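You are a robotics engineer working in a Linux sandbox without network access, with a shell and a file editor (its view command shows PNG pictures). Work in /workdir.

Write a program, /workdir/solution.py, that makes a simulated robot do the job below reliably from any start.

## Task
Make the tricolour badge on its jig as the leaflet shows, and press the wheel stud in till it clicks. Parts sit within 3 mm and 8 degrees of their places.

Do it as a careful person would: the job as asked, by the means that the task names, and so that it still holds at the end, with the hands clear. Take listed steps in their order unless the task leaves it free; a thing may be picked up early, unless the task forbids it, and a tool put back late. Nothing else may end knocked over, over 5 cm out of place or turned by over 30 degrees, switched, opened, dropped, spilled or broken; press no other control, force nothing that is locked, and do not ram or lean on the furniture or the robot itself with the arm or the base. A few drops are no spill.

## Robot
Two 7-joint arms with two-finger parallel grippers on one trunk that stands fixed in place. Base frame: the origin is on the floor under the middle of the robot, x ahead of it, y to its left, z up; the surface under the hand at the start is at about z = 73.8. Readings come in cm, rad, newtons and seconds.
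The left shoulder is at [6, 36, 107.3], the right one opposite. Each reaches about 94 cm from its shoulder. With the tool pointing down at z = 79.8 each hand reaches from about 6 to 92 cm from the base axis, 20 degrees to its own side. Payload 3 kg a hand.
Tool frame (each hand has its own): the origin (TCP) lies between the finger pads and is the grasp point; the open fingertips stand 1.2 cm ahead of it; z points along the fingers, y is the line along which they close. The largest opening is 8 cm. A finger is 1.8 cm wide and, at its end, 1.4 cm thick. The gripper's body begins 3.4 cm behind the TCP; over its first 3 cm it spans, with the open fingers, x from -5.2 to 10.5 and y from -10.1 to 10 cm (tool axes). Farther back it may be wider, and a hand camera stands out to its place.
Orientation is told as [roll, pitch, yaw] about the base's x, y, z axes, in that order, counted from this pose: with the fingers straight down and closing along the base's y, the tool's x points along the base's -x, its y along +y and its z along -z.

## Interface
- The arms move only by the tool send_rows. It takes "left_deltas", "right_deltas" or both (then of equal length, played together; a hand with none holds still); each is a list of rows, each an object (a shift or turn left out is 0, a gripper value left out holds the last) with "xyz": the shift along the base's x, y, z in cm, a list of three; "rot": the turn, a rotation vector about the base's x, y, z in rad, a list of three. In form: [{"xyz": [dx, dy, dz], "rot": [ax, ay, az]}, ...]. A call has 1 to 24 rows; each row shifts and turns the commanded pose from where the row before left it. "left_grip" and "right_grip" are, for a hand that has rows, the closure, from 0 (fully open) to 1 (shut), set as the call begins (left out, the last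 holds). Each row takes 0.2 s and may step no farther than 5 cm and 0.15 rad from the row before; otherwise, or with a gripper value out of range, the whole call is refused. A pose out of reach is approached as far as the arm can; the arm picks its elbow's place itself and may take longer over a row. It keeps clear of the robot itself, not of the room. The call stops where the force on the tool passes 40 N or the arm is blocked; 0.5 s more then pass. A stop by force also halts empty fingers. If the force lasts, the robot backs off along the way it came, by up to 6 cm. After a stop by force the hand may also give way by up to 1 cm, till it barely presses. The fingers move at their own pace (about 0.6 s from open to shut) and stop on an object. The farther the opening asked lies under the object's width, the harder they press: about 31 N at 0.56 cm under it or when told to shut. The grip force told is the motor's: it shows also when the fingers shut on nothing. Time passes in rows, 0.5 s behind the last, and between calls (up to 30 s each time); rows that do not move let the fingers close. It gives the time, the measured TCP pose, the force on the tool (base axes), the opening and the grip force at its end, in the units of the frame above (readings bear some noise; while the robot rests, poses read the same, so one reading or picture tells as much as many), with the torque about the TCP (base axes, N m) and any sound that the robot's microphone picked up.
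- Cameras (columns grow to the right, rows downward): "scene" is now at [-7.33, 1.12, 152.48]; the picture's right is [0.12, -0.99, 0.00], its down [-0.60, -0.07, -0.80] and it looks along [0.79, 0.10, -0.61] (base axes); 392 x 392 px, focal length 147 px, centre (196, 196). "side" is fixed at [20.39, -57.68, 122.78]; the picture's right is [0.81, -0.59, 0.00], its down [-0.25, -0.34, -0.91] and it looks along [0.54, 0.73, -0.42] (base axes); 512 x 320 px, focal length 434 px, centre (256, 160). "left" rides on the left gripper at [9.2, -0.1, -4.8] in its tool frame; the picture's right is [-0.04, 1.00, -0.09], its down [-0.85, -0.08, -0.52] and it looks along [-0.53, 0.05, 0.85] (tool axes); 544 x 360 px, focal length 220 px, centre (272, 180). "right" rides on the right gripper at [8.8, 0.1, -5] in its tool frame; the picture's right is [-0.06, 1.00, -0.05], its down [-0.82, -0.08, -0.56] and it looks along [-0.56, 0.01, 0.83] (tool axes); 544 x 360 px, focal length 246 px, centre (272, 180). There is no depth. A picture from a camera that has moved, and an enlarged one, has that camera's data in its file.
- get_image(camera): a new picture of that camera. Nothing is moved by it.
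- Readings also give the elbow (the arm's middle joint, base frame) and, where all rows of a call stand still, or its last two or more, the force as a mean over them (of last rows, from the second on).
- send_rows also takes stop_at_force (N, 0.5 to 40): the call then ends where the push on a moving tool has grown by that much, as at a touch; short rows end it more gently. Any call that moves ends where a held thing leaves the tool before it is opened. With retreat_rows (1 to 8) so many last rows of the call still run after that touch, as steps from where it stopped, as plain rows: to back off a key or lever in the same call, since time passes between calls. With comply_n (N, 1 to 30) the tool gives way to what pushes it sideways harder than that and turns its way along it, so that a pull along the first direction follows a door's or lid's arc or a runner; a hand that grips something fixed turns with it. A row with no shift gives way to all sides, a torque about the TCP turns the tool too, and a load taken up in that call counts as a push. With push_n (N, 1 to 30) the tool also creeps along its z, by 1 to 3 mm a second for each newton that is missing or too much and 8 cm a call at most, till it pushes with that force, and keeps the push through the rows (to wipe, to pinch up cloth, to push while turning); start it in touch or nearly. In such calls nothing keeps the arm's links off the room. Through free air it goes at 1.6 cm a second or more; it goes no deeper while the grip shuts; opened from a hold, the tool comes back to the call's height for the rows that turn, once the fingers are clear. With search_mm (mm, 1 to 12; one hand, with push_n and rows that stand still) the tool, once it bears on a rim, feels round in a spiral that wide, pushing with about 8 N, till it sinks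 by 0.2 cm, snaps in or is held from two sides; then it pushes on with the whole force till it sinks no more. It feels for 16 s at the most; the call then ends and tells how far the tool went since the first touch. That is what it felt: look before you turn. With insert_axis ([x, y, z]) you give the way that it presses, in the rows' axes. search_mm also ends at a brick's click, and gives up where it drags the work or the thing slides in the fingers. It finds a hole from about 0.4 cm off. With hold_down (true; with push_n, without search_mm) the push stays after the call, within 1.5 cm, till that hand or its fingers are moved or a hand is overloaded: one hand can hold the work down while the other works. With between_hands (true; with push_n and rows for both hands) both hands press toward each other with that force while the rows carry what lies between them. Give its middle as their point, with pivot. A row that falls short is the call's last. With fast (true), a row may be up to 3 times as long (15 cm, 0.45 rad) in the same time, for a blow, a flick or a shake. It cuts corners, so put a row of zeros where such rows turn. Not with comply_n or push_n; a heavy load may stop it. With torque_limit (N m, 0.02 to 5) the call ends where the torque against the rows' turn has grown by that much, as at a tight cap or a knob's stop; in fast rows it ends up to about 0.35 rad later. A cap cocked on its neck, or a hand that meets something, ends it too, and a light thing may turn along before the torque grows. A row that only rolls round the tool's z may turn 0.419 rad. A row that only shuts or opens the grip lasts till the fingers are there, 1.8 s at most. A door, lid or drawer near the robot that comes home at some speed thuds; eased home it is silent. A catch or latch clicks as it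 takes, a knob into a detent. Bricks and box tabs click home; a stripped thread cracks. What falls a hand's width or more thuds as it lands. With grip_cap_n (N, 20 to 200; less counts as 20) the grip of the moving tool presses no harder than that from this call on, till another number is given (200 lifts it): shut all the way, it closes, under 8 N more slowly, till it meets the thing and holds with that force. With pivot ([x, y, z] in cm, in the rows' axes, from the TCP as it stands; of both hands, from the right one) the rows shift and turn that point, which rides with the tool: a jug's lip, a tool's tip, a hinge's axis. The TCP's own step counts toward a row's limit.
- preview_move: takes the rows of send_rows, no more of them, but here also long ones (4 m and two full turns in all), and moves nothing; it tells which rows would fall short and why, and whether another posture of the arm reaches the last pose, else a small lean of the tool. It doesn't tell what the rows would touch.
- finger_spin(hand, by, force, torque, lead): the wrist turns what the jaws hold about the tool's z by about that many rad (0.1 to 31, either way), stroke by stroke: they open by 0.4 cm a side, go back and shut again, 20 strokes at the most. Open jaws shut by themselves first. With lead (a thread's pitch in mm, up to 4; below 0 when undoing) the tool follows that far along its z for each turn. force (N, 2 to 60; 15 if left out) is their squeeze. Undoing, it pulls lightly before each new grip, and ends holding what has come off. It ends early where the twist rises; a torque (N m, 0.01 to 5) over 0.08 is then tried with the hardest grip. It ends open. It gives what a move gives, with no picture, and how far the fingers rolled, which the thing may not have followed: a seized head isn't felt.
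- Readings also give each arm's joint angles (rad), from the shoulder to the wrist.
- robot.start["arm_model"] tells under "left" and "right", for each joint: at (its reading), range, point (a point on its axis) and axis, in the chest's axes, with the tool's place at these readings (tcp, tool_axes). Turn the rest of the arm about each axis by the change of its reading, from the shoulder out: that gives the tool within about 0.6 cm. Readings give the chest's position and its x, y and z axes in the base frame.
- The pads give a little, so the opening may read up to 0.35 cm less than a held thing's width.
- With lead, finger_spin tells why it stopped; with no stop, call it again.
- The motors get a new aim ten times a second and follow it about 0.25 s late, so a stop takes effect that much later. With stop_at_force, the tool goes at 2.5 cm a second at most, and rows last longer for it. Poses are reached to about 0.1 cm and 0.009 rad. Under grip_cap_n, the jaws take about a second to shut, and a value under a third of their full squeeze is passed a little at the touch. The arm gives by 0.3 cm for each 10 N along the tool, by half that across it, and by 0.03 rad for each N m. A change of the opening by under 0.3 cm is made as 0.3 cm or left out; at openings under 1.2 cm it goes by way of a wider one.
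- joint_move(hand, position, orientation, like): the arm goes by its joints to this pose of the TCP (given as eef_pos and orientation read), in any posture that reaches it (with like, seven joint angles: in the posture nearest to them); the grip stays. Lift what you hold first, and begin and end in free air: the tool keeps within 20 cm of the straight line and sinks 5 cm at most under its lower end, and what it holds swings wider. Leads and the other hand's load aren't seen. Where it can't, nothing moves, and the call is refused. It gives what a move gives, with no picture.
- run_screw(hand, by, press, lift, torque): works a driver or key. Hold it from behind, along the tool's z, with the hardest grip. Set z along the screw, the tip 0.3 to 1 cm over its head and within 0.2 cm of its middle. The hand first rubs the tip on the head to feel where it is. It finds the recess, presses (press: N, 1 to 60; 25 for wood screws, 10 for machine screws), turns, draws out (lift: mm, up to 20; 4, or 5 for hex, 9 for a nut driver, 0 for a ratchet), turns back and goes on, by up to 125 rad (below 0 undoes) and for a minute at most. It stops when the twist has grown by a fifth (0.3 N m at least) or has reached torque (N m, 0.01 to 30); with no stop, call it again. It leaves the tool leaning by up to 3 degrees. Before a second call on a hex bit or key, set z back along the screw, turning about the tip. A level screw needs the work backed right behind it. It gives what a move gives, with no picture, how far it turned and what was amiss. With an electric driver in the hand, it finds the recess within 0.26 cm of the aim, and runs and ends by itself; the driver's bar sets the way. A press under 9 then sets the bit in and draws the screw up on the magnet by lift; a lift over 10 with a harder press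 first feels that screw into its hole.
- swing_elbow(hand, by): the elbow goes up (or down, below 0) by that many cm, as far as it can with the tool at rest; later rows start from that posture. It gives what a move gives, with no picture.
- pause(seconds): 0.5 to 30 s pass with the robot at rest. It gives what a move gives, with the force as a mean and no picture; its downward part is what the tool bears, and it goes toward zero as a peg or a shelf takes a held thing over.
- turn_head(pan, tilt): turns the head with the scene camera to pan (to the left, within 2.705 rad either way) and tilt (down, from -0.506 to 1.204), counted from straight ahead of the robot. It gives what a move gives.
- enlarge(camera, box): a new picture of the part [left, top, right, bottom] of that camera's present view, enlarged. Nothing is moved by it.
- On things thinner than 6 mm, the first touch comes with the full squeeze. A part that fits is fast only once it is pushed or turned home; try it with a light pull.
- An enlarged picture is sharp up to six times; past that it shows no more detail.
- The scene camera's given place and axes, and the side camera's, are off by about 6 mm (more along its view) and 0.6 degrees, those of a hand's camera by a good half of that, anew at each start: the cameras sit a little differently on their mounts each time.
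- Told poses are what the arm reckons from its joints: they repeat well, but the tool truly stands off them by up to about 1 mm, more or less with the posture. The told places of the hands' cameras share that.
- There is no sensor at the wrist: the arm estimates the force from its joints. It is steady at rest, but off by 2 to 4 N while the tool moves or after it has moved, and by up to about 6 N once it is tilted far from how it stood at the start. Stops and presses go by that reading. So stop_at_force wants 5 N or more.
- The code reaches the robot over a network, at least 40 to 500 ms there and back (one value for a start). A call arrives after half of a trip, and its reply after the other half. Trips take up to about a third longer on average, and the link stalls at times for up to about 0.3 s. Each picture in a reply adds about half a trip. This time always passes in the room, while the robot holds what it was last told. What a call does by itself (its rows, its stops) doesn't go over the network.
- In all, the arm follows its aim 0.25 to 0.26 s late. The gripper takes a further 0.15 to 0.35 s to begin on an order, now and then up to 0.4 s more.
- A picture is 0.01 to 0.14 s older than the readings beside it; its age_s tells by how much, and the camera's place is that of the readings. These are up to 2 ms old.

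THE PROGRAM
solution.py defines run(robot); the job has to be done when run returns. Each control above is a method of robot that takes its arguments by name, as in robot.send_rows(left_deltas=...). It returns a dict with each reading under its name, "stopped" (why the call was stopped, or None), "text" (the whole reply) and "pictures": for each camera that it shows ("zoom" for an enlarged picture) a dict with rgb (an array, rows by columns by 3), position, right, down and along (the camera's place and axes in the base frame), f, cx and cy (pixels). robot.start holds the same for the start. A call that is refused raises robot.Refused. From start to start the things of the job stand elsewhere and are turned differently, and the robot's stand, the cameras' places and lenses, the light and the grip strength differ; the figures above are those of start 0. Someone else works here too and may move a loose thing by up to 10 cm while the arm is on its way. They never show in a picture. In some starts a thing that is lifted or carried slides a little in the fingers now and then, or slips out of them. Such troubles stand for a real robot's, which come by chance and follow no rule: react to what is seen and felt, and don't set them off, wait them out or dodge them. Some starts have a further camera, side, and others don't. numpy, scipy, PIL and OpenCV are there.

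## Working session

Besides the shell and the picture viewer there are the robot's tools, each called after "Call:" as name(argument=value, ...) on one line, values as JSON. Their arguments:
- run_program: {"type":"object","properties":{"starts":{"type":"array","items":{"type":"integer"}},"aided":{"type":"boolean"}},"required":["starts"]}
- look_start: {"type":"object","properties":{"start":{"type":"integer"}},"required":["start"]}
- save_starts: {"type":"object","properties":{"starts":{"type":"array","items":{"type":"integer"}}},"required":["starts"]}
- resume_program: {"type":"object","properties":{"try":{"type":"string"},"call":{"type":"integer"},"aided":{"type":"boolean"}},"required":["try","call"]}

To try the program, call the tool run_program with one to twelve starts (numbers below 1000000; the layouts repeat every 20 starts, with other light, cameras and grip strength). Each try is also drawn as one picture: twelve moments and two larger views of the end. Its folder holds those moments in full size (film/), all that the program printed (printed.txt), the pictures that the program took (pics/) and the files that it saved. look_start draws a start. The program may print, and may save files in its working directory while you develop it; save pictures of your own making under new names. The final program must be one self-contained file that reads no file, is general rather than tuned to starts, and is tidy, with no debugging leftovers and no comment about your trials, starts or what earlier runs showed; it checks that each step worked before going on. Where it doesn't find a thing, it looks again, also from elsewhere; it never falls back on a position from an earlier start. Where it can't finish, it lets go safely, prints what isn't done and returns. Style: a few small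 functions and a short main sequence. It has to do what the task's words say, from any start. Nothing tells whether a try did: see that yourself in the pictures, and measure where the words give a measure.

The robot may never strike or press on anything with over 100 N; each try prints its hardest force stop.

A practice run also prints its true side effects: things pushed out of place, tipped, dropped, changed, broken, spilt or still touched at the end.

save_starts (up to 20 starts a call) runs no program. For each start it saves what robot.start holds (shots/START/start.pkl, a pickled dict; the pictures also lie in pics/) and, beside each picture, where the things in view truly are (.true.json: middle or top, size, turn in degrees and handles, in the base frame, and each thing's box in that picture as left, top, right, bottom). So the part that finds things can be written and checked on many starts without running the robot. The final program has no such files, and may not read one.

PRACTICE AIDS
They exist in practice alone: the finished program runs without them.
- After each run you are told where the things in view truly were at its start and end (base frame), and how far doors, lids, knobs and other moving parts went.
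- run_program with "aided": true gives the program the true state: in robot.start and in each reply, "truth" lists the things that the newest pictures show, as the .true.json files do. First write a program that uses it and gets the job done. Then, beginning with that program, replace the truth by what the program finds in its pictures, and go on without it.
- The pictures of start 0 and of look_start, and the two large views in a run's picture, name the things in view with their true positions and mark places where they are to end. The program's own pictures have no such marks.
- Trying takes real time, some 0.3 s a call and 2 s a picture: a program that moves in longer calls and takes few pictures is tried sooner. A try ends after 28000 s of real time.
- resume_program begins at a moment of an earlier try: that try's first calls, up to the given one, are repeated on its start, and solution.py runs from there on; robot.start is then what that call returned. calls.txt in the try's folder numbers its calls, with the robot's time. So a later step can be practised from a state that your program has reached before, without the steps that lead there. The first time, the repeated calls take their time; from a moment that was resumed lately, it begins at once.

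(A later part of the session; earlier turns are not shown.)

View /tmp/m.png

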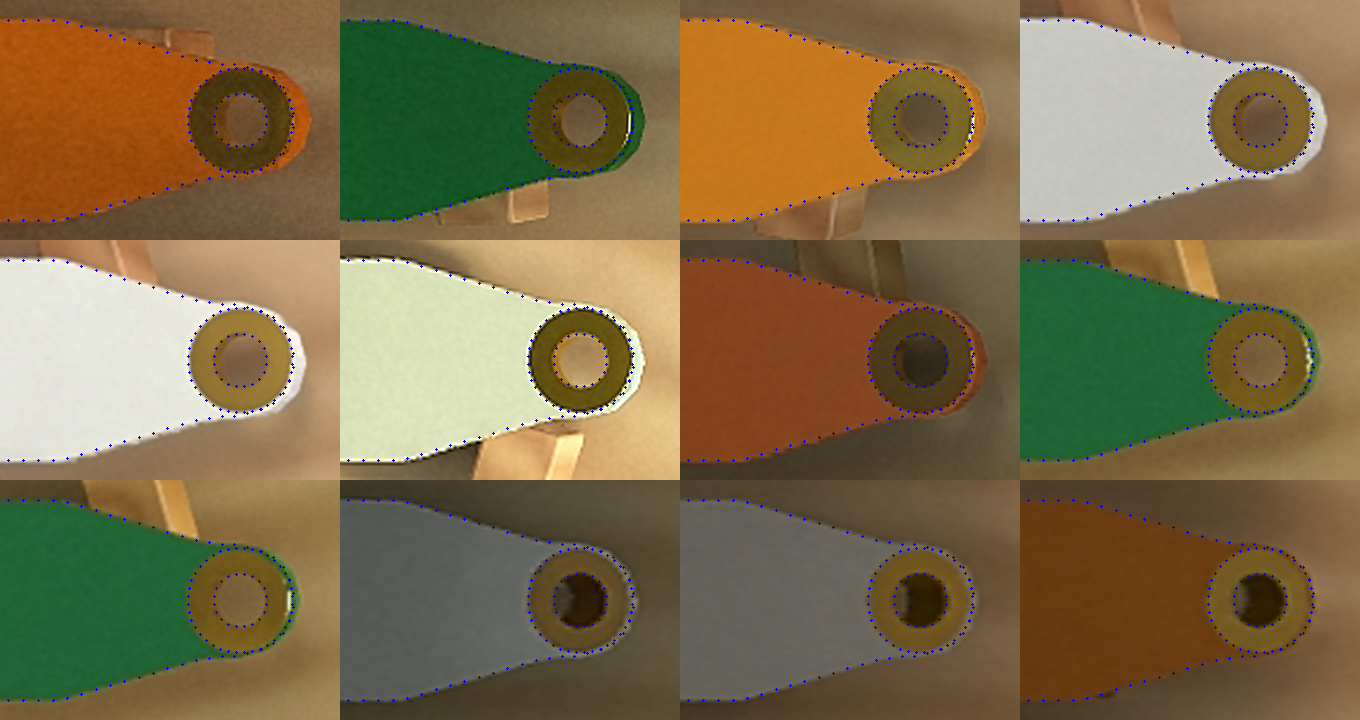

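```bash
cd /workdir && python dev/tailfit.py "[((.58,-.37,.585,-1.8,1,-10,-9,.52,.27),1),((.58,-.37,.585,-1.8,1.005,-10,-9,.53,.27),1)]"; sed -n '/PLAN \[252\]/,/#139/p' runs/017_start35/log.txt | grep -v "feel error" | cut -c1-190 | sed 's/{.stop_at_force.: 8}//; s/the force on the tool.*//' | grep -E "rel|STOP|PLAN|fan" 
```

```text
((0.58, -0.37, 0.585, -1.8, 1, -10, -9, 0.52, 0.27), 1)
  on_seat  63 z [0.   0.05 0.08 0.19 0.36] pitch [-0.08  0.43  0.86] roll [0.89 1.77] s 0.667
  riser    44 z [-0.4  -0.08  0.06  0.11  0.41] pitch [-0.23  0.35  0.84] roll [0.32 1.44] s 0.697
  table    6 z [-0.18  0.04  0.1   0.13  0.14] pitch [-0.34 -0.08  0.39] roll [0.39 0.55] s 0.720
((0.58, -0.37, 0.585, -1.8, 1.005, -10, -9, 0.53, 0.27), 1)
  on_seat  63 z [0.02 0.06 0.09 0.18 0.25] pitch [0.   0.41 1.01] roll [0.81 1.71] s 0.690
  riser    44 z [-0.45 -0.14  0.    0.06  0.35] pitch [-0.3   0.59  1.1 ] roll [0.36 1.87] s 0.695
  table    6 z [-0.23 -0.05  0.04  0.09  0.13] pitch [-0.1   0.24  0.63] roll [0.6  0.91] s 0.686
PLAN [252] fan right cost 6.05 grip [ 2.12 -1.27  1.3 ] w 2.96 c 2.47 pick [ 78.08 -14.19  77.71   0.16  -0.06   1.24] place [79.29  1.58 80.22  0.15 -0.08  1.02] real 435
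  #097 move_part/pick fan: [0.57] [ 75.82 -13.18  76.53] tilt 0.0 yaw 7.0 d [-0.    0.01  0.12]
  #098 insert/check_hold fan: [0.47 0.47] [77.15  3.19 81.52] tilt 0.7 yaw -9.6 d [-0.1   0.04  0.12]
     rel [-0.18 -0.19  2.6 ] [-0.13  0.44 -4.23] 
  #100 line_up/check_hold fan: [0.46 0.46] [77.37  3.2  80.1 ] tilt 0.2 yaw -5.2 d [ 0.06  0.07 -0.02]
     rel [0.04 0.03 1.21] [-0.01 -0.16  0.12] 
     [267] t=443.3 right 6 rows  -> [79.58  1.74 80.69] F [-2.5, -0.4, 0.2] gap 2.79 STOP stopped in row 6 (right hand): 
  #102 insert/check_hold fan: [0.5] [77.46  3.24 79.53] tilt 3.7 yaw -4.3 d [0.04 0.07 0.02]
     rel [0.19 0.13 0.59] [ 3.61 -0.93  0.87] 
  #104 line_up/check_hold fan: [0.48 0.48] [77.12  3.25 80.11] tilt 0.4 yaw -5.4 d [-0.05 -0.04 -0.17]
     rel [-0.17  0.09  1.16] [-0.42 -0.03  0.07] 
     [274] t=457.4 right 4 rows  -> [79.37  1.76 80.71] F [-1.2, 0.4, 2.2] gap 2.79 STOP stopped in row 3 (right hand): 
  #106 insert/check_hold fan: [0.48 0.48] [77.24  3.22 79.55] tilt 1.2 yaw -5.3 d [0.03 0.03 0.21]
     rel [-0.02  0.07  0.58] [ 1.14 -0.44  0.04] 
  #108 line_up/check_hold fan: [0.49 0.49] [76.95  2.94 80.1 ] tilt 0.5 yaw -5.4 d [-0.03 -0.05 -0.03]
     rel [-0.32 -0.24  1.16] [-0.36  0.22  0.07] 
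  #110 line_up/check_hold fan: [0.53] [77.06  2.98 80.57] tilt 0.3 yaw -5.3 d [ 0.02  0.05 -0.01]
     rel [-0.21 -0.22  1.66] [-0.17 -0.08  0.16] 
  #112 line_up/check_hold fan: [0.47 0.47] [77.08  3.04 80.15] tilt 0.1 yaw -5.6 d [0.01 0.02 0.04]
     rel [-0.2  -0.15  1.22] [ 0.09 -0.14 -0.19] 
     [284] t=475.6 right 6 rows  -> [79.06  1.48 81.02] F [0.5, -0.6, 1.8] gap 2.79 STOP stopped in row 6 (right hand): 
  #114 insert/check_hold fan: [0.48 0.48] [76.95  2.92 79.85] tilt 0.2 yaw -5.6 d [ 0.02 -0.02 -0.01]
     rel [-0.27 -0.28  0.89] [ 0.19  0.17 -0.35] 
  #116 line_up/check_hold fan: [0.49 0.49] [76.94  3.1  80.05] tilt 0.5 yaw -5.3 d [-0.03 -0.01  0.01]
     rel [-0.32 -0.09  1.1 ] [-0.35  0.26  0.22] 
     [291] t=491.7 right 7 rows  -> [79.18  1.69 81.01] F [-1.7, -0.1, 1.1] gap 2.77 STOP stopped in row 6 (right hand): 
  #118 insert/check_hold fan: [0.46 0.46] [77.04  3.1  79.83] tilt 0.3 yaw -5.7 d [-0.01 -0.02 -0.01]
     rel [-0.17 -0.09  0.89] [ 0.05 -0.28 -0.42] 
  #120 line_up/check_hold fan: [0.5] [77.05  3.01 81.  ] tilt 0.4 yaw -5.3 d [ 0.02  0.02 -0.  ]
     rel [-0.17 -0.15  2.09] [-0.26  0.24  0.31] 
  #122 line_up/check_hold fan: [0.48 0.48] [77.11  2.91 80.11] tilt 0.4 yaw -5.4 d [-0.04 -0.03 -0.03]
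     rel [-0.1  -0.26  1.21] [-0.23 -0.07  0.15] 
  #124 line_up/check_hold fan: [0.48 0.48] [77.15  2.94 80.11] tilt 0.3 yaw -5.3 d [ 0.04  0.03 -0.01]
     rel [-0.06 -0.22  1.2 ] [-0.03 -0.18  0.25] 
     [302] t=519.8 right 8 rows  -> [79.17  1.57 81.03] F [-1.1, -1.1, 1.3] gap 2.77 STOP stopped in row 8 (right hand): 
  #126 insert/check_hold fan: [0.45 0.45] [77.01  2.97 79.86] tilt 0.1 yaw -5.3 d [-0.03 -0.03  0.05]
     rel [-0.2  -0.21  0.9 ] [0.07 0.13 0.03] 
  #128 line_up/check_hold fan: [0.49 0.49] [77.1  3.1 80.4] tilt 0.2 yaw -5.2 d [ 0.02 -0.   -0.05]
     rel [-0.14 -0.06  1.49] [ 0.21 -0.11  0.37] 
  #130 line_up/check_hold fan: [0.49 0.48] [77.1   3.1  80.68] tilt 0.1 yaw -5.2 d [0.02 0.   0.03]
     rel [-0.14 -0.06  1.77] [ 0.16 -0.04  0.38] 
  #132 line_up/check_hold fan: [0.5 0.5] [77.1   3.21 80.79] tilt 0.1 yaw -5.1 d [-0.01  0.01  0.02]
     rel [-0.16  0.05  1.88] [ 0.19 -0.02  0.47] 
  #134 line_up/check_hold fan: [0.5 0.5] [77.11  3.24 80.88] tilt 0.0 yaw -5.6 d [-0.   -0.   -0.01]
     rel [-0.14  0.06  1.97] [ 0.1   0.04 -0.05] 
  #136 line_up/check_hold fan: [0.5 0.5] [77.02  3.18 80.06] tilt 0.3 yaw -5.6 d [-0.03 -0.02  0.01]
     rel [-0.2   0.01  1.13] [ 0.17 -0.17 -0.05] 
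fan: it keeps shifting; trying again
  #139 install/find fan: [0.59] [52.33  2.54 74.65] tilt 0.0 yaw -67.6 d [ 0.13  0.01 -0.86]
```

```bash
cd /workdir && wc -l src/*.py && cat build.sh && cat src/a_geometry.py src/b_shapes.py
```

```text
  167 src/a_geometry.py
  211 src/b_shapes.py
  272 src/c_vision.py
  177 src/d_arm.py
  181 src/e_bench.py
  324 src/f_job.py
 1332 total
#!/bin/sh
# usage: build.sh [dev [drop]]
cd /workdir; cat src/*.py > solution.py
if [ "$1" = dev ]; then (echo; cat dev/draw.py dev/debug.py) >> solution.py; fi
if [ "$2" = drop ]; then cat dev/drop.py >> solution.py; fi
python -c "import solution"
"""Builds the tricolour badge on its jig: back, tails, fans, rosettes, wheel stud.

Every thing has a mesh, whose pose is fitted to the pictures of the hand cameras: first by its
colour, then by its edges. Lengths are in cm, angles in rad, poses are 4 x 4 matrices.
"""
import itertools
from collections import namedtuple
from contextlib import suppress
from functools import lru_cache

import cv2
import numpy as np
from numpy.lib.stride_tricks import sliding_window_view
from scipy.linalg import eigvalsh
from scipy.ndimage import gaussian_filter
from scipy.spatial.transform import Rotation

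# ---------------------------------------------------------------- poses

DEG = np.pi / 180
UP = np.array([0.0, 0.0, 1.0])
DOWN = np.diag([-1.0, 1.0, -1.0, 1.0])

# How far a fit may shift a pose along x, y, z and turn it about them.
FREE = (1, 1, 1, 0.3, 0.3, 0.3)
LEVEL = (1, 1, 1, 0.002, 0.002, 0.3)
NEARLY_LEVEL = (1, 1, 1, 0.005, 0.005, 0.3)
UNTURNED = (1, 1, 1, 0.003, 0.003, 0.003)


def pose(shift=(0, 0, 0), rotvec=(0, 0, 0)):
    frame = np.eye(4)
    frame[:3, :3] = cv2.Rodrigues(np.array(rotvec, float))[0]
    frame[:3, 3] = shift
    return frame


def shifted(x=0.0, y=0.0, z=0.0):
    return pose((x, y, z))


def turned(x=0.0, y=0.0, z=0.0):
    return pose(rotvec=(x, y, z))


def raised(frame, height):
    return shifted(z=height) @ frame


def distance(a, b):
    return np.linalg.norm(a[:3, 3] - b[:3, 3])


def inverse(frame):
    return np.linalg.inv(frame)


def apply(frame, points):
    return np.asarray(points) @ frame[:3, :3].T + frame[:3, 3]


def unit(vectors):
    return vectors / (np.linalg.norm(vectors, axis=-1, keepdims=True) + 1e-12)


def wrap(angle):
    return (angle + np.pi) % (2 * np.pi) - np.pi


def nudged(frame, step):
    """The pose shifted by step[:3] and turned about its own origin by step[3:], in base axes."""
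    result = pose(rotvec=step[3:]) @ frame
    result[:3, 3] = frame[:3, 3] + step[:3]
    return result


def step_between(start, goal):
    turn = Rotation.from_matrix(goal[:3, :3] @ start[:3, :3].T).as_rotvec()
    return np.r_[goal[:3, 3] - start[:3, 3], turn]


# ---------------------------------------------------------------- meshes
# A solid is an array of closed loops (loop, corner, xyz); neighbouring loops are joined by faces.


def lathe(profile, sides=32):
    """Revolves (radius, height) pairs about z."""
    a = np.arange(sides) * 2 * np.pi / sides
    return np.array([np.c_[r * np.cos(a), r * np.sin(a), np.full(sides, z)] for r, z in profile])


def capped(*loops):
    loops = np.array(loops, float)
    first, last = (np.broadcast_to(loop.mean(0), loop.shape) for loop in loops[[0, -1]])
    return np.array([first, *loops, last])


def level(outline, z):
    return np.c_[outline, np.full(len(outline), z)]


def prism(outline, bottom, top):
    return capped(level(outline, bottom), level(outline, top))


def mirrored(half):
    return list(half) + [(x, -y) for x, y in half[::-1] if y]


def rectangle(x0, x1, y0, y1):
    return [(x0, y0), (x1, y0), (x1, y1), (x0, y1)]


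def box(x0, x1, y0, y1, bottom, top):
    return prism(rectangle(x0, x1, y0, y1), bottom, top)


def slab(x0, x1, y0, y1, bottom, top, radius):
    """A box with rounded edges."""
    x, z = (radius - arc(radius, np.arange(4) * 30 * DEG)).T
    rings = [*zip(z, bottom + x), *zip(x, top - z)]
    return capped(*(level(rectangle(x0 + d, x1 - d, y0 + d, y1 - d), height) for d, height in rings))


def arc(radius, angles):
    return np.c_[radius * np.cos(angles), radius * np.sin(angles)]


class Shape:
    """A rigid thing made of solids, with points sampled along their edges, and of covers, which only hide."""

    def __init__(self, solids, spacing=0.15, covers=()):
        self.solids, self.covers = list(solids), list(covers)
        self.vertices, quads, edges = connect(self.solids + self.covers)
        self.middle = (self.vertices.min(0) + self.vertices.max(0)) / 2
        self.radius = np.linalg.norm(self.vertices - self.middle, axis=1).max()
        corners = self.vertices[quads]
        normals = np.cross(corners[:, 2] - corners[:, 0], corners[:, 3] - corners[:, 1])
        real, normals = np.linalg.norm(normals, axis=1) > 1e-7, unit(normals)
        self.triangles = np.concatenate([corners[real][:, :3], corners[real][:, [0, 2, 3]]])

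        edges = edges[edges[:, 0] < sum(solid.size for solid in self.solids) / 3]
        edges = edges[np.sort(np.unique(self.vertices[edges[:, :2]].mean(1).round(4), axis=0, return_index=True)[1])]
        length = np.linalg.norm(self.vertices[edges[:, 1]] - self.vertices[edges[:, 0]], axis=1)
        cosine = normals[edges[:, 2:]].prod(1).sum(1)
        counts = np.ceil(length / spacing).astype(int) * (real[edges[:, 2:]].all(1) & (cosine < 0.9995) & (length > 0.03))
        share = np.concatenate([(np.arange(n) + 0.5) / n for n in counts if n])[:, None]
        start, end = self.vertices[edges[:, :2].repeat(counts, 0).T]
        faces = edges[:, 2:].repeat(counts, 0)
        self.points, self.tangents = start + share * (end - start), unit(end - start)
        self.sharp = cosine.repeat(counts) < 0.8
        widths = 2 * np.linalg.norm(np.cross(corners.mean(1)[faces] - start[:, None], self.tangents[:, None]), axis=2)
        self.faces = normals[faces] * widths[..., None]


def connect(solids):
    """The solids' vertices, their faces as four vertex numbers, and their edges as two vertex and two face numbers."""
    vertices, quads, edges = np.empty((0, 3)), np.empty((0, 4), int), []
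    for solid in solids:
        v = len(vertices) + np.arange(solid.size // 3).reshape(solid.shape[:2])
        w, f = np.roll(v, -1, 1), v[:-1] - len(vertices) + len(quads)
        vertices = np.r_[vertices, solid.reshape(-1, 3)]
        quads = np.r_[quads, np.dstack([v[:-1], w[:-1], w[1:], v[1:]]).reshape(-1, 4)]
        edges += [np.dstack([v[1:-1], w[1:-1], f[:-1], f[1:]]), np.dstack([v[:-1], v[1:], f, np.roll(f, 1, 1)])]
    return vertices, quads, np.concatenate([table.reshape(-1, 4) for table in edges])


# ---------------------------------------------------------------- the things of the job


def pleats(inner, outer, angles):
    heights = np.where(np.arange(len(angles)) % 2, 0.7, 0.1)
    return np.stack([np.c_[arc(radius, angles), heights] for radius in (inner, outer)], 1)


def rosette_shape(count, radius, hub, hole, foot):
    return Shape([
        pleats(hub, radius + 0.07, np.linspace(0, 2 * np.pi, 2 * count + 1)),
        lathe([(foot, 0), (radius, 0), (radius, 0.087), (hub, 0.087)], 48),
        lathe([(hub, 0.087), (hub, 0.7), (hole + 0.08, 0.7), (hole, 0.62), (hole, -0.55),
               (foot - 0.12, -0.55), (foot, -0.43), (foot, 0)], 24)], 0.2)


def fan_shape():
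    share = np.linspace(-1, 1, 27)
    inner, outer = arc(1.33, 0.967 * share), arc(3.95, 1.02 * share)
    sheet = np.stack([level(inner, 0), level(outer, 0), level(outer, 0.09), level(inner, 0.09)], 1)
    eyelet = lathe([(0.458, 0.65), (0.458, 0.705), (0.27, 0.705), (0.27, 0)], 20) + [FAN_EYELET, 0, 0]
    return Shape([pleats(1.34, 4.01, 0.988 * share), capped(*sheet), eyelet], 0.2)


def tail_shape():
    outline = mirrored([*arc(0.55, np.arange(4) * 30 * DEG), (-0.37, 0.58), (-1.8, 1), (-10, 1), (-9, 0)])
    eyelet = lathe([(0.27, 0), (0.27, -0.01), (0.53, -0.01), (0.53, 0.31), (0.27, 0.31), (0.27, 0.3)], 20)
    return Shape([prism(outline, 0, 0.3), eyelet])


def back_shape():
    def pin(x, y, z, height):
        return lathe([(0, 0), (0.22, 0), (0.22, height - 0.11), (0.12, height), (0, height)], 12) + [x, y, z]

    bar = rectangle(0.75, 1.45, -1.8, 1.8)
    return Shape([
        lathe([(0.34, 0), (2.7, 0), (2.7, 0.69), (0.44, 0.69), (0.34, 0.6), (0.34, 0)], 48),
        prism(mirrored([(-1.5, 2.33), (-3.37, 2.58), (-3.97, 0.81)]), 0.003, 0.22),
        capped(level(rectangle(0.87, 1.33, -1.68, 1.68), -0.6), level(bar, -0.48), level(bar, 0)),
        *(pin(x, y, 0.69, 0.56) for x, y in arc(FAN_EYELET, FAN_TURNS)),
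        *(pin(*seat[:3, 3], 0.46) for seat in TAIL_SEATS.values()),
        *(apply(turned(z=a + np.pi), box(1.56, 2.62, -0.03, 0.03, 0.69, 1.1)) for a in FAN_TURNS)])


def stud_shape():
    return Shape([lathe([(0.29, 0), (1.2, 0), (1.2, 0.7), (1.1, 0.8), (0, 0.8)]),
                  lathe([(0, -2.6), (0.17, -2.6), (0.29, -2.48), (0.29, 0)], 20),
                  lathe([(0.85, 0.8), (0.85, 0.805), (0, 0.805)])], 0.1)


def slotted_block(origin):
    outer, slot = rectangle(-3.57, 2.29, -2.25, 2.25), rectangle(0.68, 1.46, -1.85, 1.85)
    return np.array([level(slot, -0.8), level(outer, -0.8), level(outer, 0), level(slot, 0), level(slot, -0.8)]) + origin


def jig_shape():
    steps = mirrored([(0.8, 1.5), (0.8, 1.22), (0.68, 1.1), (0.2, 1.1)])
    rest = capped(*[[(-0.4, y, -0.8), (0.4, y, -0.8), (0.4, y, z), (-0.4, y, z)] for z, y in steps])
    return Shape([slab(-15.15, 4.83, -6.8, 6.8, -JIG_HEIGHT, -0.79, 0.28), slotted_block(0),
                  *(apply(seat @ shifted(-7.5, 0, -0.235), rest) for seat in TAIL_SEATS.values())], 0.25)


def tail_board_shape():
    risers = [box(x - 0.37, x + 0.37, y - 0.7, y + 0.7, 0.9, 1.8) for x in (-1.4, -8.0) for y in (-4.8, 0, 4.8)]
    return Shape([slab(-10.75, 10.75, -7.5, 7.5, 0, 0.95, 0.15), slotted_block([7.2, 0, 1.75]), *risers], 0.3)


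def rosette_board_shape():
    def tube(x, y, outer, inner, top):
        return lathe([(inner, 0.9), (outer, 0.9), (outer, top), (inner, top), (inner, 0.9)], 16) + [x, y, 0]

    holders = [tube(-6.2, -4.8, 1.7, 1.33, 1.88), tube(1.4, -4.8, 1.1, 0.73, 1.88), tube(7.6, -4.8, 0.8, 0.36, 3.7),
               *(tube(x, 4.8, 0.8, 0, 1.8) for x in (-7.2, -0.4, 6.4))]
    return Shape([slab(-10.75, 10.75, -9.5, 9.5, 0, 0.95, 0.15), *holders], 0.3)


def fingers_shape(gap):
    pad = [(-0.9, -0.57), (0.9, -0.57), (0.9, 0.86), (0.66, 1.2), (-0.66, 1.2), (-0.9, 0.86)]
    link = capped(level(rectangle(-0.9, 0.9, 0.78, 1.44), -0.57),
                  *(level(rectangle(-1.05, 1.05, 1.76, 2.55), z) for z in (-2.23, -3.4)))
    finger = [prism(pad, 0, 0.95)[..., [0, 2, 1]], prism(pad, 0.95, 1.44)[..., [0, 2, 1]], link]
    return Shape([(solid + [0, gap / 2, 0]) * [1, side, 1] for side in (1, -1) for solid in finger], 0.1)


JIG_HEIGHT = 3.5
FAN_EYELET = 2.145
FAN_TURNS = np.array([0, 120, -120]) * DEG
TAIL_SEATS = {"green": pose((-2.94, -1.91, 0.22), (0, 0, 14 * DEG)),
              "white": pose((-3.44, 0, 0.22)),
              "orange": pose((-2.94, 1.91, 0.22), (0, 0, -14 * DEG))}


LEANS = (0, -10, 10, -20, 20, -27, 27, -33, 33, -39, 39, -45, 45)
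OVERTURNED = pose((0, 0, 0.7), (np.pi, 0, 0))

# A grip is the tool's pose in the part's frame, the width between the pads, how little it is liked,
# and whether it is fine enough to seat the part with; other grips only lay it down elsewhere.
Grip = namedtuple("Grip", "frame width cost fine")


def pinches(point, heading, width, cost=0.0, leans=LEANS, fine=(-10, 20), depth=1.2):
    """Grips with the pads, depth cm ahead of the TCP, on a point: from above or leaning, and either way round."""
    return [Grip(pose(point, (0, 0, (heading + half) * DEG)) @ DOWN @ turned(y=lean * DEG) @ shifted(z=-depth),
                 width, cost + abs(lean) / 20, fine[0] <= lean <= fine[1]) for lean in leans for half in (0, 180)]


def headings(step, start=0, end=360):
    return [turned(z=a * DEG) for a in np.arange(start, end, step)]


def tilts(*angles):
    """No tilt, and each of these angles in every direction."""
    rings = [arc(a * DEG, np.arange(0, 360, 60 / k) * DEG) for k, a in enumerate(angles, 1)]
    return [np.eye(4)] + [turned(x, y) for ring in rings for x, y in ring]


class Thing:
    """Something to be found. It lies with one of its turns and leans, its middle about level cm over the table."""

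    def __init__(self, name, shape, look, turns, leans=(np.eye(4),), level=2.0, slack=LEVEL):
        self.name, self.shape, self.look, self.level, self.slack = name, shape, look, level, slack
        self.attitudes = [lean @ turn for lean in leans for turn in turns]
        self.outlines = turns[::1 + (len(turns) - 1) // 24]
        self.tumbled = []
        self.pose = None

    def middle(self):
        return apply(self.pose, self.shape.middle)


class Part(Thing):
    """A part of the badge. It belongs on any one of its seats, which are poses in its support's frame.

    It is let go at release, counted from the seat. Its anchor is the point that goes onto a pin or into a hole.
    Its host is the loose rosette, if any, that has the hole; once well in that, it goes onward cm farther.
    After a fall it may lie in one of its tumbled attitudes; on its face it is taken by one of its back grips.
    """

    def __init__(self, name, shape, look, turns, *leans, support, seats, grips, has_face=True, pleated=False,
                 anchor=(0, 0, 0), host=None, onward=0.0, rest=None, release=shifted(z=0.08)):
        super().__init__(name, shape, look, turns, *leans, slack=FREE)
        sides = [np.eye(4), OVERTURNED][:1 + has_face]
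        self.tumbled = [[lean @ turn @ side for lean in tilts(12, 24, 38) for turn in turns] for side in sides]
        self.back_grips = [Grip(side @ grip.frame, grip.width, grip.cost + 12 * grip.frame[2, 0], False)
                           for grip in grips for side in sides[1:]]
        self.support, self.seats, self.grips, self.pleated = support, seats, grips, pleated
        self.anchor, self.host, self.onward, self.rest, self.release = anchor, host, onward, rest, release
        self.tried = []

    def times_tried(self, tool):
        """How often the hand has set out for about that pose on account of this part."""
        return sum(distance(tool, other) < 3 and np.sum(tool[:3, :3] * other[:3, :3]) > 2.8 for other in self.tried)

    def apart(self, a, b):
        """How far two poses of the part are from each other, where it is most."""
        return np.linalg.norm(apply(a - b, self.shape.vertices), axis=1).max()


def back_part(jig):
    rim = [grip for z in (0.05, 0.3) for heading in (0, -12, 12)
           for grip in pinches((0, 0, z), heading, 5.36, 2 * z + abs(heading) / 20)]
    pins = [grip for a in FAN_TURNS for grip in pinches((*arc(-1.07, a)[0], 0.85), a / DEG, 4.0, cost=2.5)]
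    return Part("back", back_shape(), "black", headings(10), tilts(11, 22),
                support=jig, seats=[np.eye(4)], grips=rim + pins)


def tail_part(colour, back):
    grips = [grip for x in (-5.7, -4.6, -9.0) for grip in pinches((x, 0, 0.03), 0, 2.0, abs(x + 5.7), fine=(-10, 10))]
    return Part(colour + " tail", tail_shape(), colour, headings(3), support=back, seats=[TAIL_SEATS[colour]],
                grips=grips, has_face=False, rest=apply(TAIL_SEATS[colour], (-7.5, 0, 0)), release=pose((0, 0, 0.08), (0, 5 * DEG, 0)))


def fan_part(back):
    grips = [grip for z in (0.12, 0.36) for a in (0, -13, 13, -26, 26)
             for grip in pinches((*arc(2.46, a * DEG)[0], z), 90 + a, 2.96, 2 * z + abs(a) / 15)]
    return Part("fan", fan_shape(), "orange pleats", headings(3), tilts(14), support=back,
                seats=[pose((0, 0, 0.69), (0, 0, a)) for a in FAN_TURNS], grips=grips, pleated=True, anchor=(FAN_EYELET, 0, 0))


def rosette_part(name, shape, look, pleat_count, width, back, height, host=None):
    grips = [grip for z in (0.15, 0.35) for heading in range(0, 180, 15)
             for grip in pinches((0, 0, z), heading, width, 2 * z)]
    pitch = 360 / pleat_count
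    return Part(name, shape, look, headings(pitch / 4, 0, pitch), tilts(8, 16, 24, 32), support=back,
                seats=[shifted(z=height) @ turn for turn in headings(pitch)], grips=grips, pleated=True, host=host)


def stud_part(back, rosette):
    """The stud is round, so its frame is always rolled to have y level; its fine grips close along y."""
    leans = (0, -20, -30, -40, -45, -50, -55, -70, -90, -110, -125, -140, 50, 70, 90, 110, 125, 140)
    across = [grip for depth in (0.6, 0.95) for grip in pinches((0, 0, 0.4), 0, 2.4, depth, leans, (-55, 0), depth)]
    askew = [Grip(shifted(z=z) @ turned(y=-70 * DEG) @ grip.frame, width, grip.cost, False)
             for heading, z, width in ((20, 0.4, 2.5), (35, 0.4, 2.6), (48, 0.4, 2.8), (70, -0.7, 3.7), (90, -0.8, 3.6))
             for side in (1, -1) for grip in pinches((0, 0, 0), side * heading, width, 6 + heading / 45, depth=0.7)]
    lying = [turn @ turned(y=a * DEG) for a in (90, 70) for turn in headings(7.5)]
    return Part("wheel stud", stud_shape(), "navy", lying + [np.eye(4), DOWN],
                support=back, seats=[shifted(z=2.79) @ turn for turn in headings(10)], grips=across + askew,
                has_face=False, host=rosette, onward=1.65, release=shifted(z=0.3))


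def badge_parts(jig):
    """The parts in the leaflet's order."""
    back = back_part(jig)
    large = rosette_part("large rosette", rosette_shape(28, 2.73, 0.896, 0.694, 1.234), "white pleats",
                         28, 5.5, back, 1.39)
    small = rosette_part("small rosette", rosette_shape(20, 1.82, 0.543, 0.343, 0.645), "green",
                         20, 3.7, back, 2.09, large)
    return [back, *(tail_part(colour, back) for colour in TAIL_SEATS), *(fan_part(back) for _ in FAN_TURNS),
            large, small, stud_part(back, small)]
```

```bash
cd /workdir && cat src/c_vision.py
```

```text
# ---------------------------------------------------------------- pictures

CONFIRMED, FOUND, SURE = 0.27, 0.35, 0.48  # scores of a fit
GAMMA = 2.2
NARROW = 2.5  # pixels: a narrower face shows no crease
BLOOM = 2.0  # pixels
MAP_CELL = 0.25
FAINT = 0.3  # the likeness of a pleated part's plain side, and of what lies on another part
HUES = {"white": (1, 1, 1), "green": (1, 3, 1), "orange": (6, 3, 1)}


class View:
    """A picture, its camera, and the (shape, pose) pairs that may stand in front of things."""

    def __init__(self, picture, correction=np.eye(4), blockers=()):
        self.rgb = np.asarray(picture["rgb"], np.float32)
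        self.light = cv2.GaussianBlur(self.rgb ** GAMMA, (0, 0), 0.8)
        self.camera = camera_pose(picture) @ correction
        self.eye = self.camera[:3, 3]
        self.f = picture["f"]
        self.centre = np.array([picture["cx"], picture["cy"]]) - 0.5
        self.size = np.array(self.rgb.shape[1::-1])
        self.blockers = list(blockers)

    def project(self, points):
        local = (points - self.eye) @ self.camera[:3, :3]
        return self.centre + self.f * local[..., :2] / np.maximum(local[..., 2:], 0.1)

    def scale(self, point):
        """Pixels per cm at a point."""
        return self.f / max((point - self.eye) @ self.camera[:3, 2], 0.1)

    def contains(self, pixels, margin=3):
        return ((pixels > margin) & (pixels < self.size - 1 - margin)).all(-1)

    def on_level(self, pixels, z):
        """Where the rays through pixels meet the height z."""
        rays = (pixels - self.centre) / self.f @ self.camera[:3, :2].T + self.camera[:3, 2]
        return self.eye + rays * (z - self.eye[2]) / np.minimum(rays[..., 2:], -1e-3)


def camera_pose(picture):
    frame = pose(picture["position"])
    axes = np.array([picture["right"], picture["down"], picture["along"]]).T
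    frame[:3, :3] = Rotation.from_matrix(axes).as_matrix()
    return frame


def hidden(points, triangles, eye):
    """Which points lie behind one of the triangles, seen from the eye."""
    corners = triangles - eye
    sides = np.cross(corners, np.roll(corners, 1, 1))
    volume = (sides[:, 0] * corners[:, 1]).sum(1)
    sides = (sides[abs(volume) > 1e-6] / volume[abs(volume) > 1e-6, None, None]).astype(np.float32)
    rays = (points - eye - 0.03 * unit(points - eye)).astype(np.float32)
    a, b, c = (rays @ sides[:, k].T for k in range(3))
    return ((a >= 0) & (b >= 0) & (c >= 0) & (a + b + c > 1)).any(1)


def visible_edges(shape, frame, view, most=3000):
    """Numbers of the shape's edge points that should show in the view."""
    eye = apply(inverse(frame), view.eye)
    world = apply(frame, shape.points)
    widths = np.einsum("nkj,nj->nk", shape.faces, unit(eye - shape.points)) * view.scale(world.mean(0))
    outline, crease = widths.prod(1) < 0, shape.sharp & (abs(widths).min(1) > NARROW)
    chosen = np.flatnonzero((outline | crease) & view.contains(view.project(world)))
    chosen = chosen[chosen * 0.618034 % 1 * len(chosen) < most]
    for other, place in view.blockers + [(shape, frame)]:
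        chosen = chosen[~hidden(world[chosen], apply(place, other.triangles), view.eye)]
    return chosen


def match_edges(view, points, tangents, reach):
    """Searches across each edge point, up to reach cm, for a step in colour.

    Returns the pixels found, the directions searched, how clear and parallel each step is (0 to 1),
    and how much the brightness rises there (-1 to 1).
    """
    pixels = view.project(points)
    along = unit(view.project(points + 0.01 * tangents) - pixels)
    across = along[:, ::-1] * [1, -1]
    span = max(reach * view.scale(points.mean(0)), 2.0)
    offsets = np.arange(-int(span) - 2, int(span) + 3)
    line = pixels[:, None] + offsets[:, None] * across[:, None]
    strips = np.array([cv2.remap(view.light, (line + k * along[:, None]).astype(np.float32), None,
                                 cv2.INTER_LINEAR, borderMode=cv2.BORDER_REPLICATE) for k in (-1.5, 0, 1.5)])
    profile = strips.mean(0)
    slope, step = (np.linalg.norm(p[:, 2:] - p[:, :-2], axis=2) / 2 for p in (profile, profile ** (1 / GAMMA)))
    drift = np.linalg.norm(strips[2] ** (1 / GAMMA) - strips[0] ** (1 / GAMMA), axis=2)[:, 2:-2] / 3
    before, peak, after, step = slope[:, :-2], slope[:, 1:-1], slope[:, 2:], step[:, 1:-1]
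    where = offsets[2:-2] + (after - before) / np.maximum(2 * (2 * peak - before - after), 1e-6)
    contrast = np.where((peak >= before) & (peak > after), np.maximum(step - 1.0, 0), 0)
    weight = contrast / (contrast + 1.5) * np.cos(np.arctan2(drift, step)) ** 4
    best = np.argmax(np.sqrt(contrast) * np.exp(-(offsets[2:-2] / span) ** 2), 1)
    rise = np.tanh(np.log((profile[:, 4:].max(2) + 1) / (profile[:, :-4].max(2) + 1)))
    where, weight, rise = (table[np.arange(len(best)), best] for table in (where, weight, rise))
    return pixels + np.where(weight > 0, where, span)[:, None] * across, across, weight, rise


def edge_equations(shape, frame, view, index, reach):
    """Per edge point: its misfit in cm, how that changes with the pose and with bloom, its weight, and its normal."""
    points = shape.points[index]
    found, across, weight, rise = match_edges(view, apply(frame, points), shape.tangents[index] @ frame[:3, :3].T, reach)

    def misfit(step):
        return ((view.project(apply(nudged(frame, step), points)) - found) * across).sum(1)

    error, scale = misfit(np.zeros(6)), view.scale(apply(frame, shape.middle))
    slopes = [(misfit(step) - error) / 1e-4 for step in 1e-4 * np.eye(6)]
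    return error / scale, np.stack([*slopes, -rise], 1) / scale, weight, across


def fit_pose(shape, guess, view, reaches=(0.2, 0.15, 0.1, 0.06, 0.04, 0.04), slack=FREE):
    """Lays the shape on the edges in the view, allowing for bloom: bright areas look a little wider than they are.

    Also returns a score: the share of the edges that is really there, in the direction where it is least.
    """
    x, stiffness = np.zeros(7), 1 / np.square([*slack, BLOOM])
    pixel = 1 / view.scale(apply(guess, shape.middle))
    for number, reach in enumerate(reaches):
        frame = nudged(guess, x[:6])
        if number % 3 == 0:
            index = visible_edges(shape, frame, view)
        if len(index) <= 10:
            return frame, 0.0
        error, jacobian, weight, across = edge_equations(shape, frame, view, index, reach)
        error += jacobian[:, 6] * x[6]
        for _ in range(6):
            trust = weight / (1 + (error / max(reach / 3, pixel / 2)) ** 2) / 0.1 ** 2
            normal = jacobian.T @ (trust[:, None] * jacobian) + np.diag(stiffness)
            step = -np.linalg.solve(normal, jacobian.T @ (trust * error) + stiffness * x)
            x, error = x + step, error + jacobian @ step
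    support = weight * np.exp(-(error / max(0.03, pixel)) ** 2)
    return nudged(guess, x[:6]), eigvalsh(across.T * support @ across, across.T @ across + 4 * np.eye(2))[0]


def edge_field(view, shrink):
    """Per pixel of the shrunk picture: its edge's direction as a doubled angle, sized by its clearness."""
    small = cv2.resize(np.sqrt(view.rgb + 8), None, fx=shrink, fy=shrink, interpolation=cv2.INTER_AREA)
    slope = cv2.Sobel(small, -1, 1, 0) + 1j * cv2.Sobel(small, -1, 0, 1)
    field = (slope ** 2).sum(2) / ((abs(slope) ** 2).sum(2) + 12)
    return gaussian_filter(field, 1.0).astype(np.complex64)


def rank_poses(shape, guesses, view, radius, grain):
    """Slides each guess up to radius cm across the view, in steps of grain, to where its edges agree best."""
    middle = apply(guesses[0], shape.middle)
    shrink, steps = 1 / (grain * view.scale(middle)), int(radius / grain)
    windows = sliding_window_view(np.pad(edge_field(view, shrink), (steps, steps + 1)), (2 * steps + 1,) * 2)
    ranked = []
    for guess in guesses:
        index = visible_edges(shape, guess, view, 400)
        points = apply(guess, shape.points[index])
        pixels = view.project(points)
        along = unit(view.project(points + 0.01 * shape.tangents[index] @ guess[:3, :3].T) - pixels) @ [1, 1j]
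        columns, rows = ((pixels + 0.5) * shrink).astype(int).T
        votes = np.tensordot(-np.conj(along ** 2).astype(np.complex64), windows[rows, columns], 1).real / (len(index) + 10)
        down, right = np.unravel_index(votes.argmax(), votes.shape)
        ranked.append((votes.max(), pose(view.camera[:3, :2] @ [right - steps, down - steps] * grain) @ guess))
    return [frame for _, frame in sorted(ranked, key=lambda entry: -entry[0])]


def best_pose(shape, guesses, view, radius, depth, slack=FREE):
    """The best fit, and its score, from guesses that may be off by radius across and by depth along the view."""
    middle = apply(guesses[0], shape.middle)
    ray, grain = unit(middle - view.eye), min(shape.radius / 45, 3.5 / view.scale(middle))
    fits = []
    for guess in rank_poses(shape, guesses, view, radius, grain)[:24]:
        deeper = [pose(k * ray) @ guess for k in depth * np.array([0, -1, -2 / 3, -1 / 3, 1 / 3, 2 / 3, 1])]
        start = rank_poses(shape, deeper, view, 5 * grain, grain)[0]
        fits.append(fit_pose(shape, start, view, np.geomspace(3 * grain, 0.04, 6), slack))
    return max((fit_pose(shape, frame, view, slack=slack) for frame, _ in sorted(fits, key=score_of)[-3:]), key=score_of)


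def follow(shape, guess, view, radius, *groups, slack=FREE, lying=True):
    """The shape's pose near the guess, turned like it or like an attitude from the groups; None if it isn't there.

    What is lying counts as level unless a tilt fits the picture clearly better.
    """
    frame, score = best_pose(shape, [guess], view, radius, radius, slack)
    for attitudes in groups:
        if score < SURE:
            guesses = [pose(apply(guess, shape.middle)) @ attitude @ pose(-shape.middle) for attitude in attitudes]
            frame, score = max((frame, score), best_pose(shape, guesses, view, radius, 1.3 * radius, slack), key=score_of)
    if lying and frame[2, 2] > np.cos(15 * DEG):
        flat = pose(apply(frame, shape.middle), (0, 0, np.arctan2(frame[1, 0], frame[0, 0]))) @ pose(-shape.middle)
        flat, flat_score = fit_pose(shape, flat, view, slack=LEVEL)
        if flat_score > 0.93 * score:
            frame, score = flat, max(score, flat_score)
    return frame if score > (CONFIRMED if radius <= 1 and distance(frame, guess) < 0.3 else FOUND) else None


def score_of(fit):
    return fit[1]


def likeness(rgb, look):
    """How much each pixel has that look, from 0 to 1; rgb is counted in multiples of the table's colour."""
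    def ramp(value, low, high):
        return np.clip((value - low) / (high - low), 0, 1)

    r, g, b = np.moveaxis(rgb + 0.02, 2, 0)
    grey = ramp((rgb.min(2) + 0.02) / (rgb.max(2) + 0.02), 0.66, 0.8)
    ripple = abs(np.log(g) - gaussian_filter(np.log(g), 1.5))
    ripple = ramp(gaussian_filter(np.minimum(ripple, 0.12), 1.5), 0.015, 0.07)
    white, orange = grey * ramp(g, 1.0, 1.7), ramp(r / g, 1.45, 1.75) * ramp(r, 0.8, 1.6)
    return {"green": ramp(g / np.maximum(r, b), 1.2, 1.6),
            "navy": ramp(b / np.maximum(r, g), 1.15, 1.55),
            "teal": ramp(b / r, 1.3, 1.8),
            "walnut": ramp(r / g, 1.35, 1.55) * ramp(g, 1.2, 0.8),
            "wood": ramp(r / b, 1.2, 1.45) * ramp(r / g, 1.65, 1.45),
            "black": grey * ramp(g, 1.0, 0.55),
            "white": white,
            "orange": orange,
            "white pleats": np.maximum(grey * ripple * ramp(g, 0.4, 0.7), FAINT * white),
            "orange pleats": np.maximum(ramp(r / g, 1.5, 2.0) * ripple, FAINT * orange)}[look]


def paint(canvas, triangles, values):
    """Fills triangles, given in pixels, so that the highest value stays on top."""
    for k in np.argsort(values):
        cv2.fillConvexPoly(canvas, np.clip(16 * triangles[k], -1e6, 1e6).astype(np.int32), float(values[k]), shift=4)
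    return canvas


def silhouette(view, standing):
    """The pixels that the (shape, pose) pairs cover, as ones."""
    canvas = np.zeros(view.rgb.shape[:2], np.float32)
    for shape, frame in standing:
        paint(canvas, view.project(apply(frame, shape.triangles)), np.ones(len(shape.triangles)))
    return canvas


def has_its_hue(thing, frame, view):
    """Tells a part from its look-alikes of other colours."""
    inside = silhouette(view, [(thing.shape, frame)]) > silhouette(view, view.blockers)
    hue, seen = thing.look.split()[0], unit(view.rgb[inside]).sum(0)
    return hue not in HUES or hue == max(HUES, key=lambda name: unit(HUES[name]) @ seen)


def from_above(view, others, z):
    """Lays the view on the height z: the places, their colours against the table's, and which are in sight."""
    places = np.dstack(np.meshgrid(np.arange(25, 105, MAP_CELL), np.arange(-75, 75, MAP_CELL), z))
    pixels = view.project(places).astype(np.float32)
    sight = (1 - silhouette(view, view.blockers)) * np.maximum(1 - silhouette(view, others), FAINT)
    rgb = cv2.remap(view.rgb, pixels, None, cv2.INTER_LINEAR, borderMode=cv2.BORDER_REPLICATE)
    sight = cv2.remap(cv2.erode(sight, np.ones((5, 5))), pixels, None, cv2.INTER_NEAREST)
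    rgb /= np.median(view.rgb, (0, 1)) + 1
    bare = (sight > FAINT) & (rgb.min(2) > 0.75 * rgb.max(2))
    wooden = gaussian_filter((rgb[..., 0] > 1.5 * rgb[..., 2]) * sight, 3 / MAP_CELL) > 0.1
    return places, rgb / (np.percentile(rgb[bare & wooden], 45, axis=0) if (bare & wooden).sum() > 500 else 1), sight


def propose(thing, view, others, table, least):
    """Rough poses, the likeliest first, where a patch has the thing's look and outline."""
    places, rgb, sight = from_above(view, others, table + thing.level)
    like, scores = likeness(rgb, thing.look) * sight, []
    rim = int(max(thing.shape.radius / 4, 1) / MAP_CELL)
    half = int(thing.shape.radius / MAP_CELL) + rim + 1
    outlines = [turn @ pose(-thing.shape.middle) for turn in thing.outlines]
    for outline in outlines:
        corners = apply(outline, thing.shape.triangles)[..., :2] / MAP_CELL + half
        inside = paint(np.zeros((2 * half + 1,) * 2, np.float32), corners, np.ones(len(corners)))
        around = cv2.dilate(inside, np.ones((3, 3)), iterations=rim) - inside
        scores.append(cv2.filter2D(like, -1, inside / inside.sum() - around / around.sum(), borderType=cv2.BORDER_CONSTANT))
    best, which = np.max(scores, 0), np.argmax(scores, 0)
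    while best.max() > least:
        column, row = cv2.minMaxLoc(best)[3]
        yield pose(places[row, column]) @ outlines[which[row, column]]
        cv2.circle(best, (column, row), half - rim + 2, 0, -1)
```

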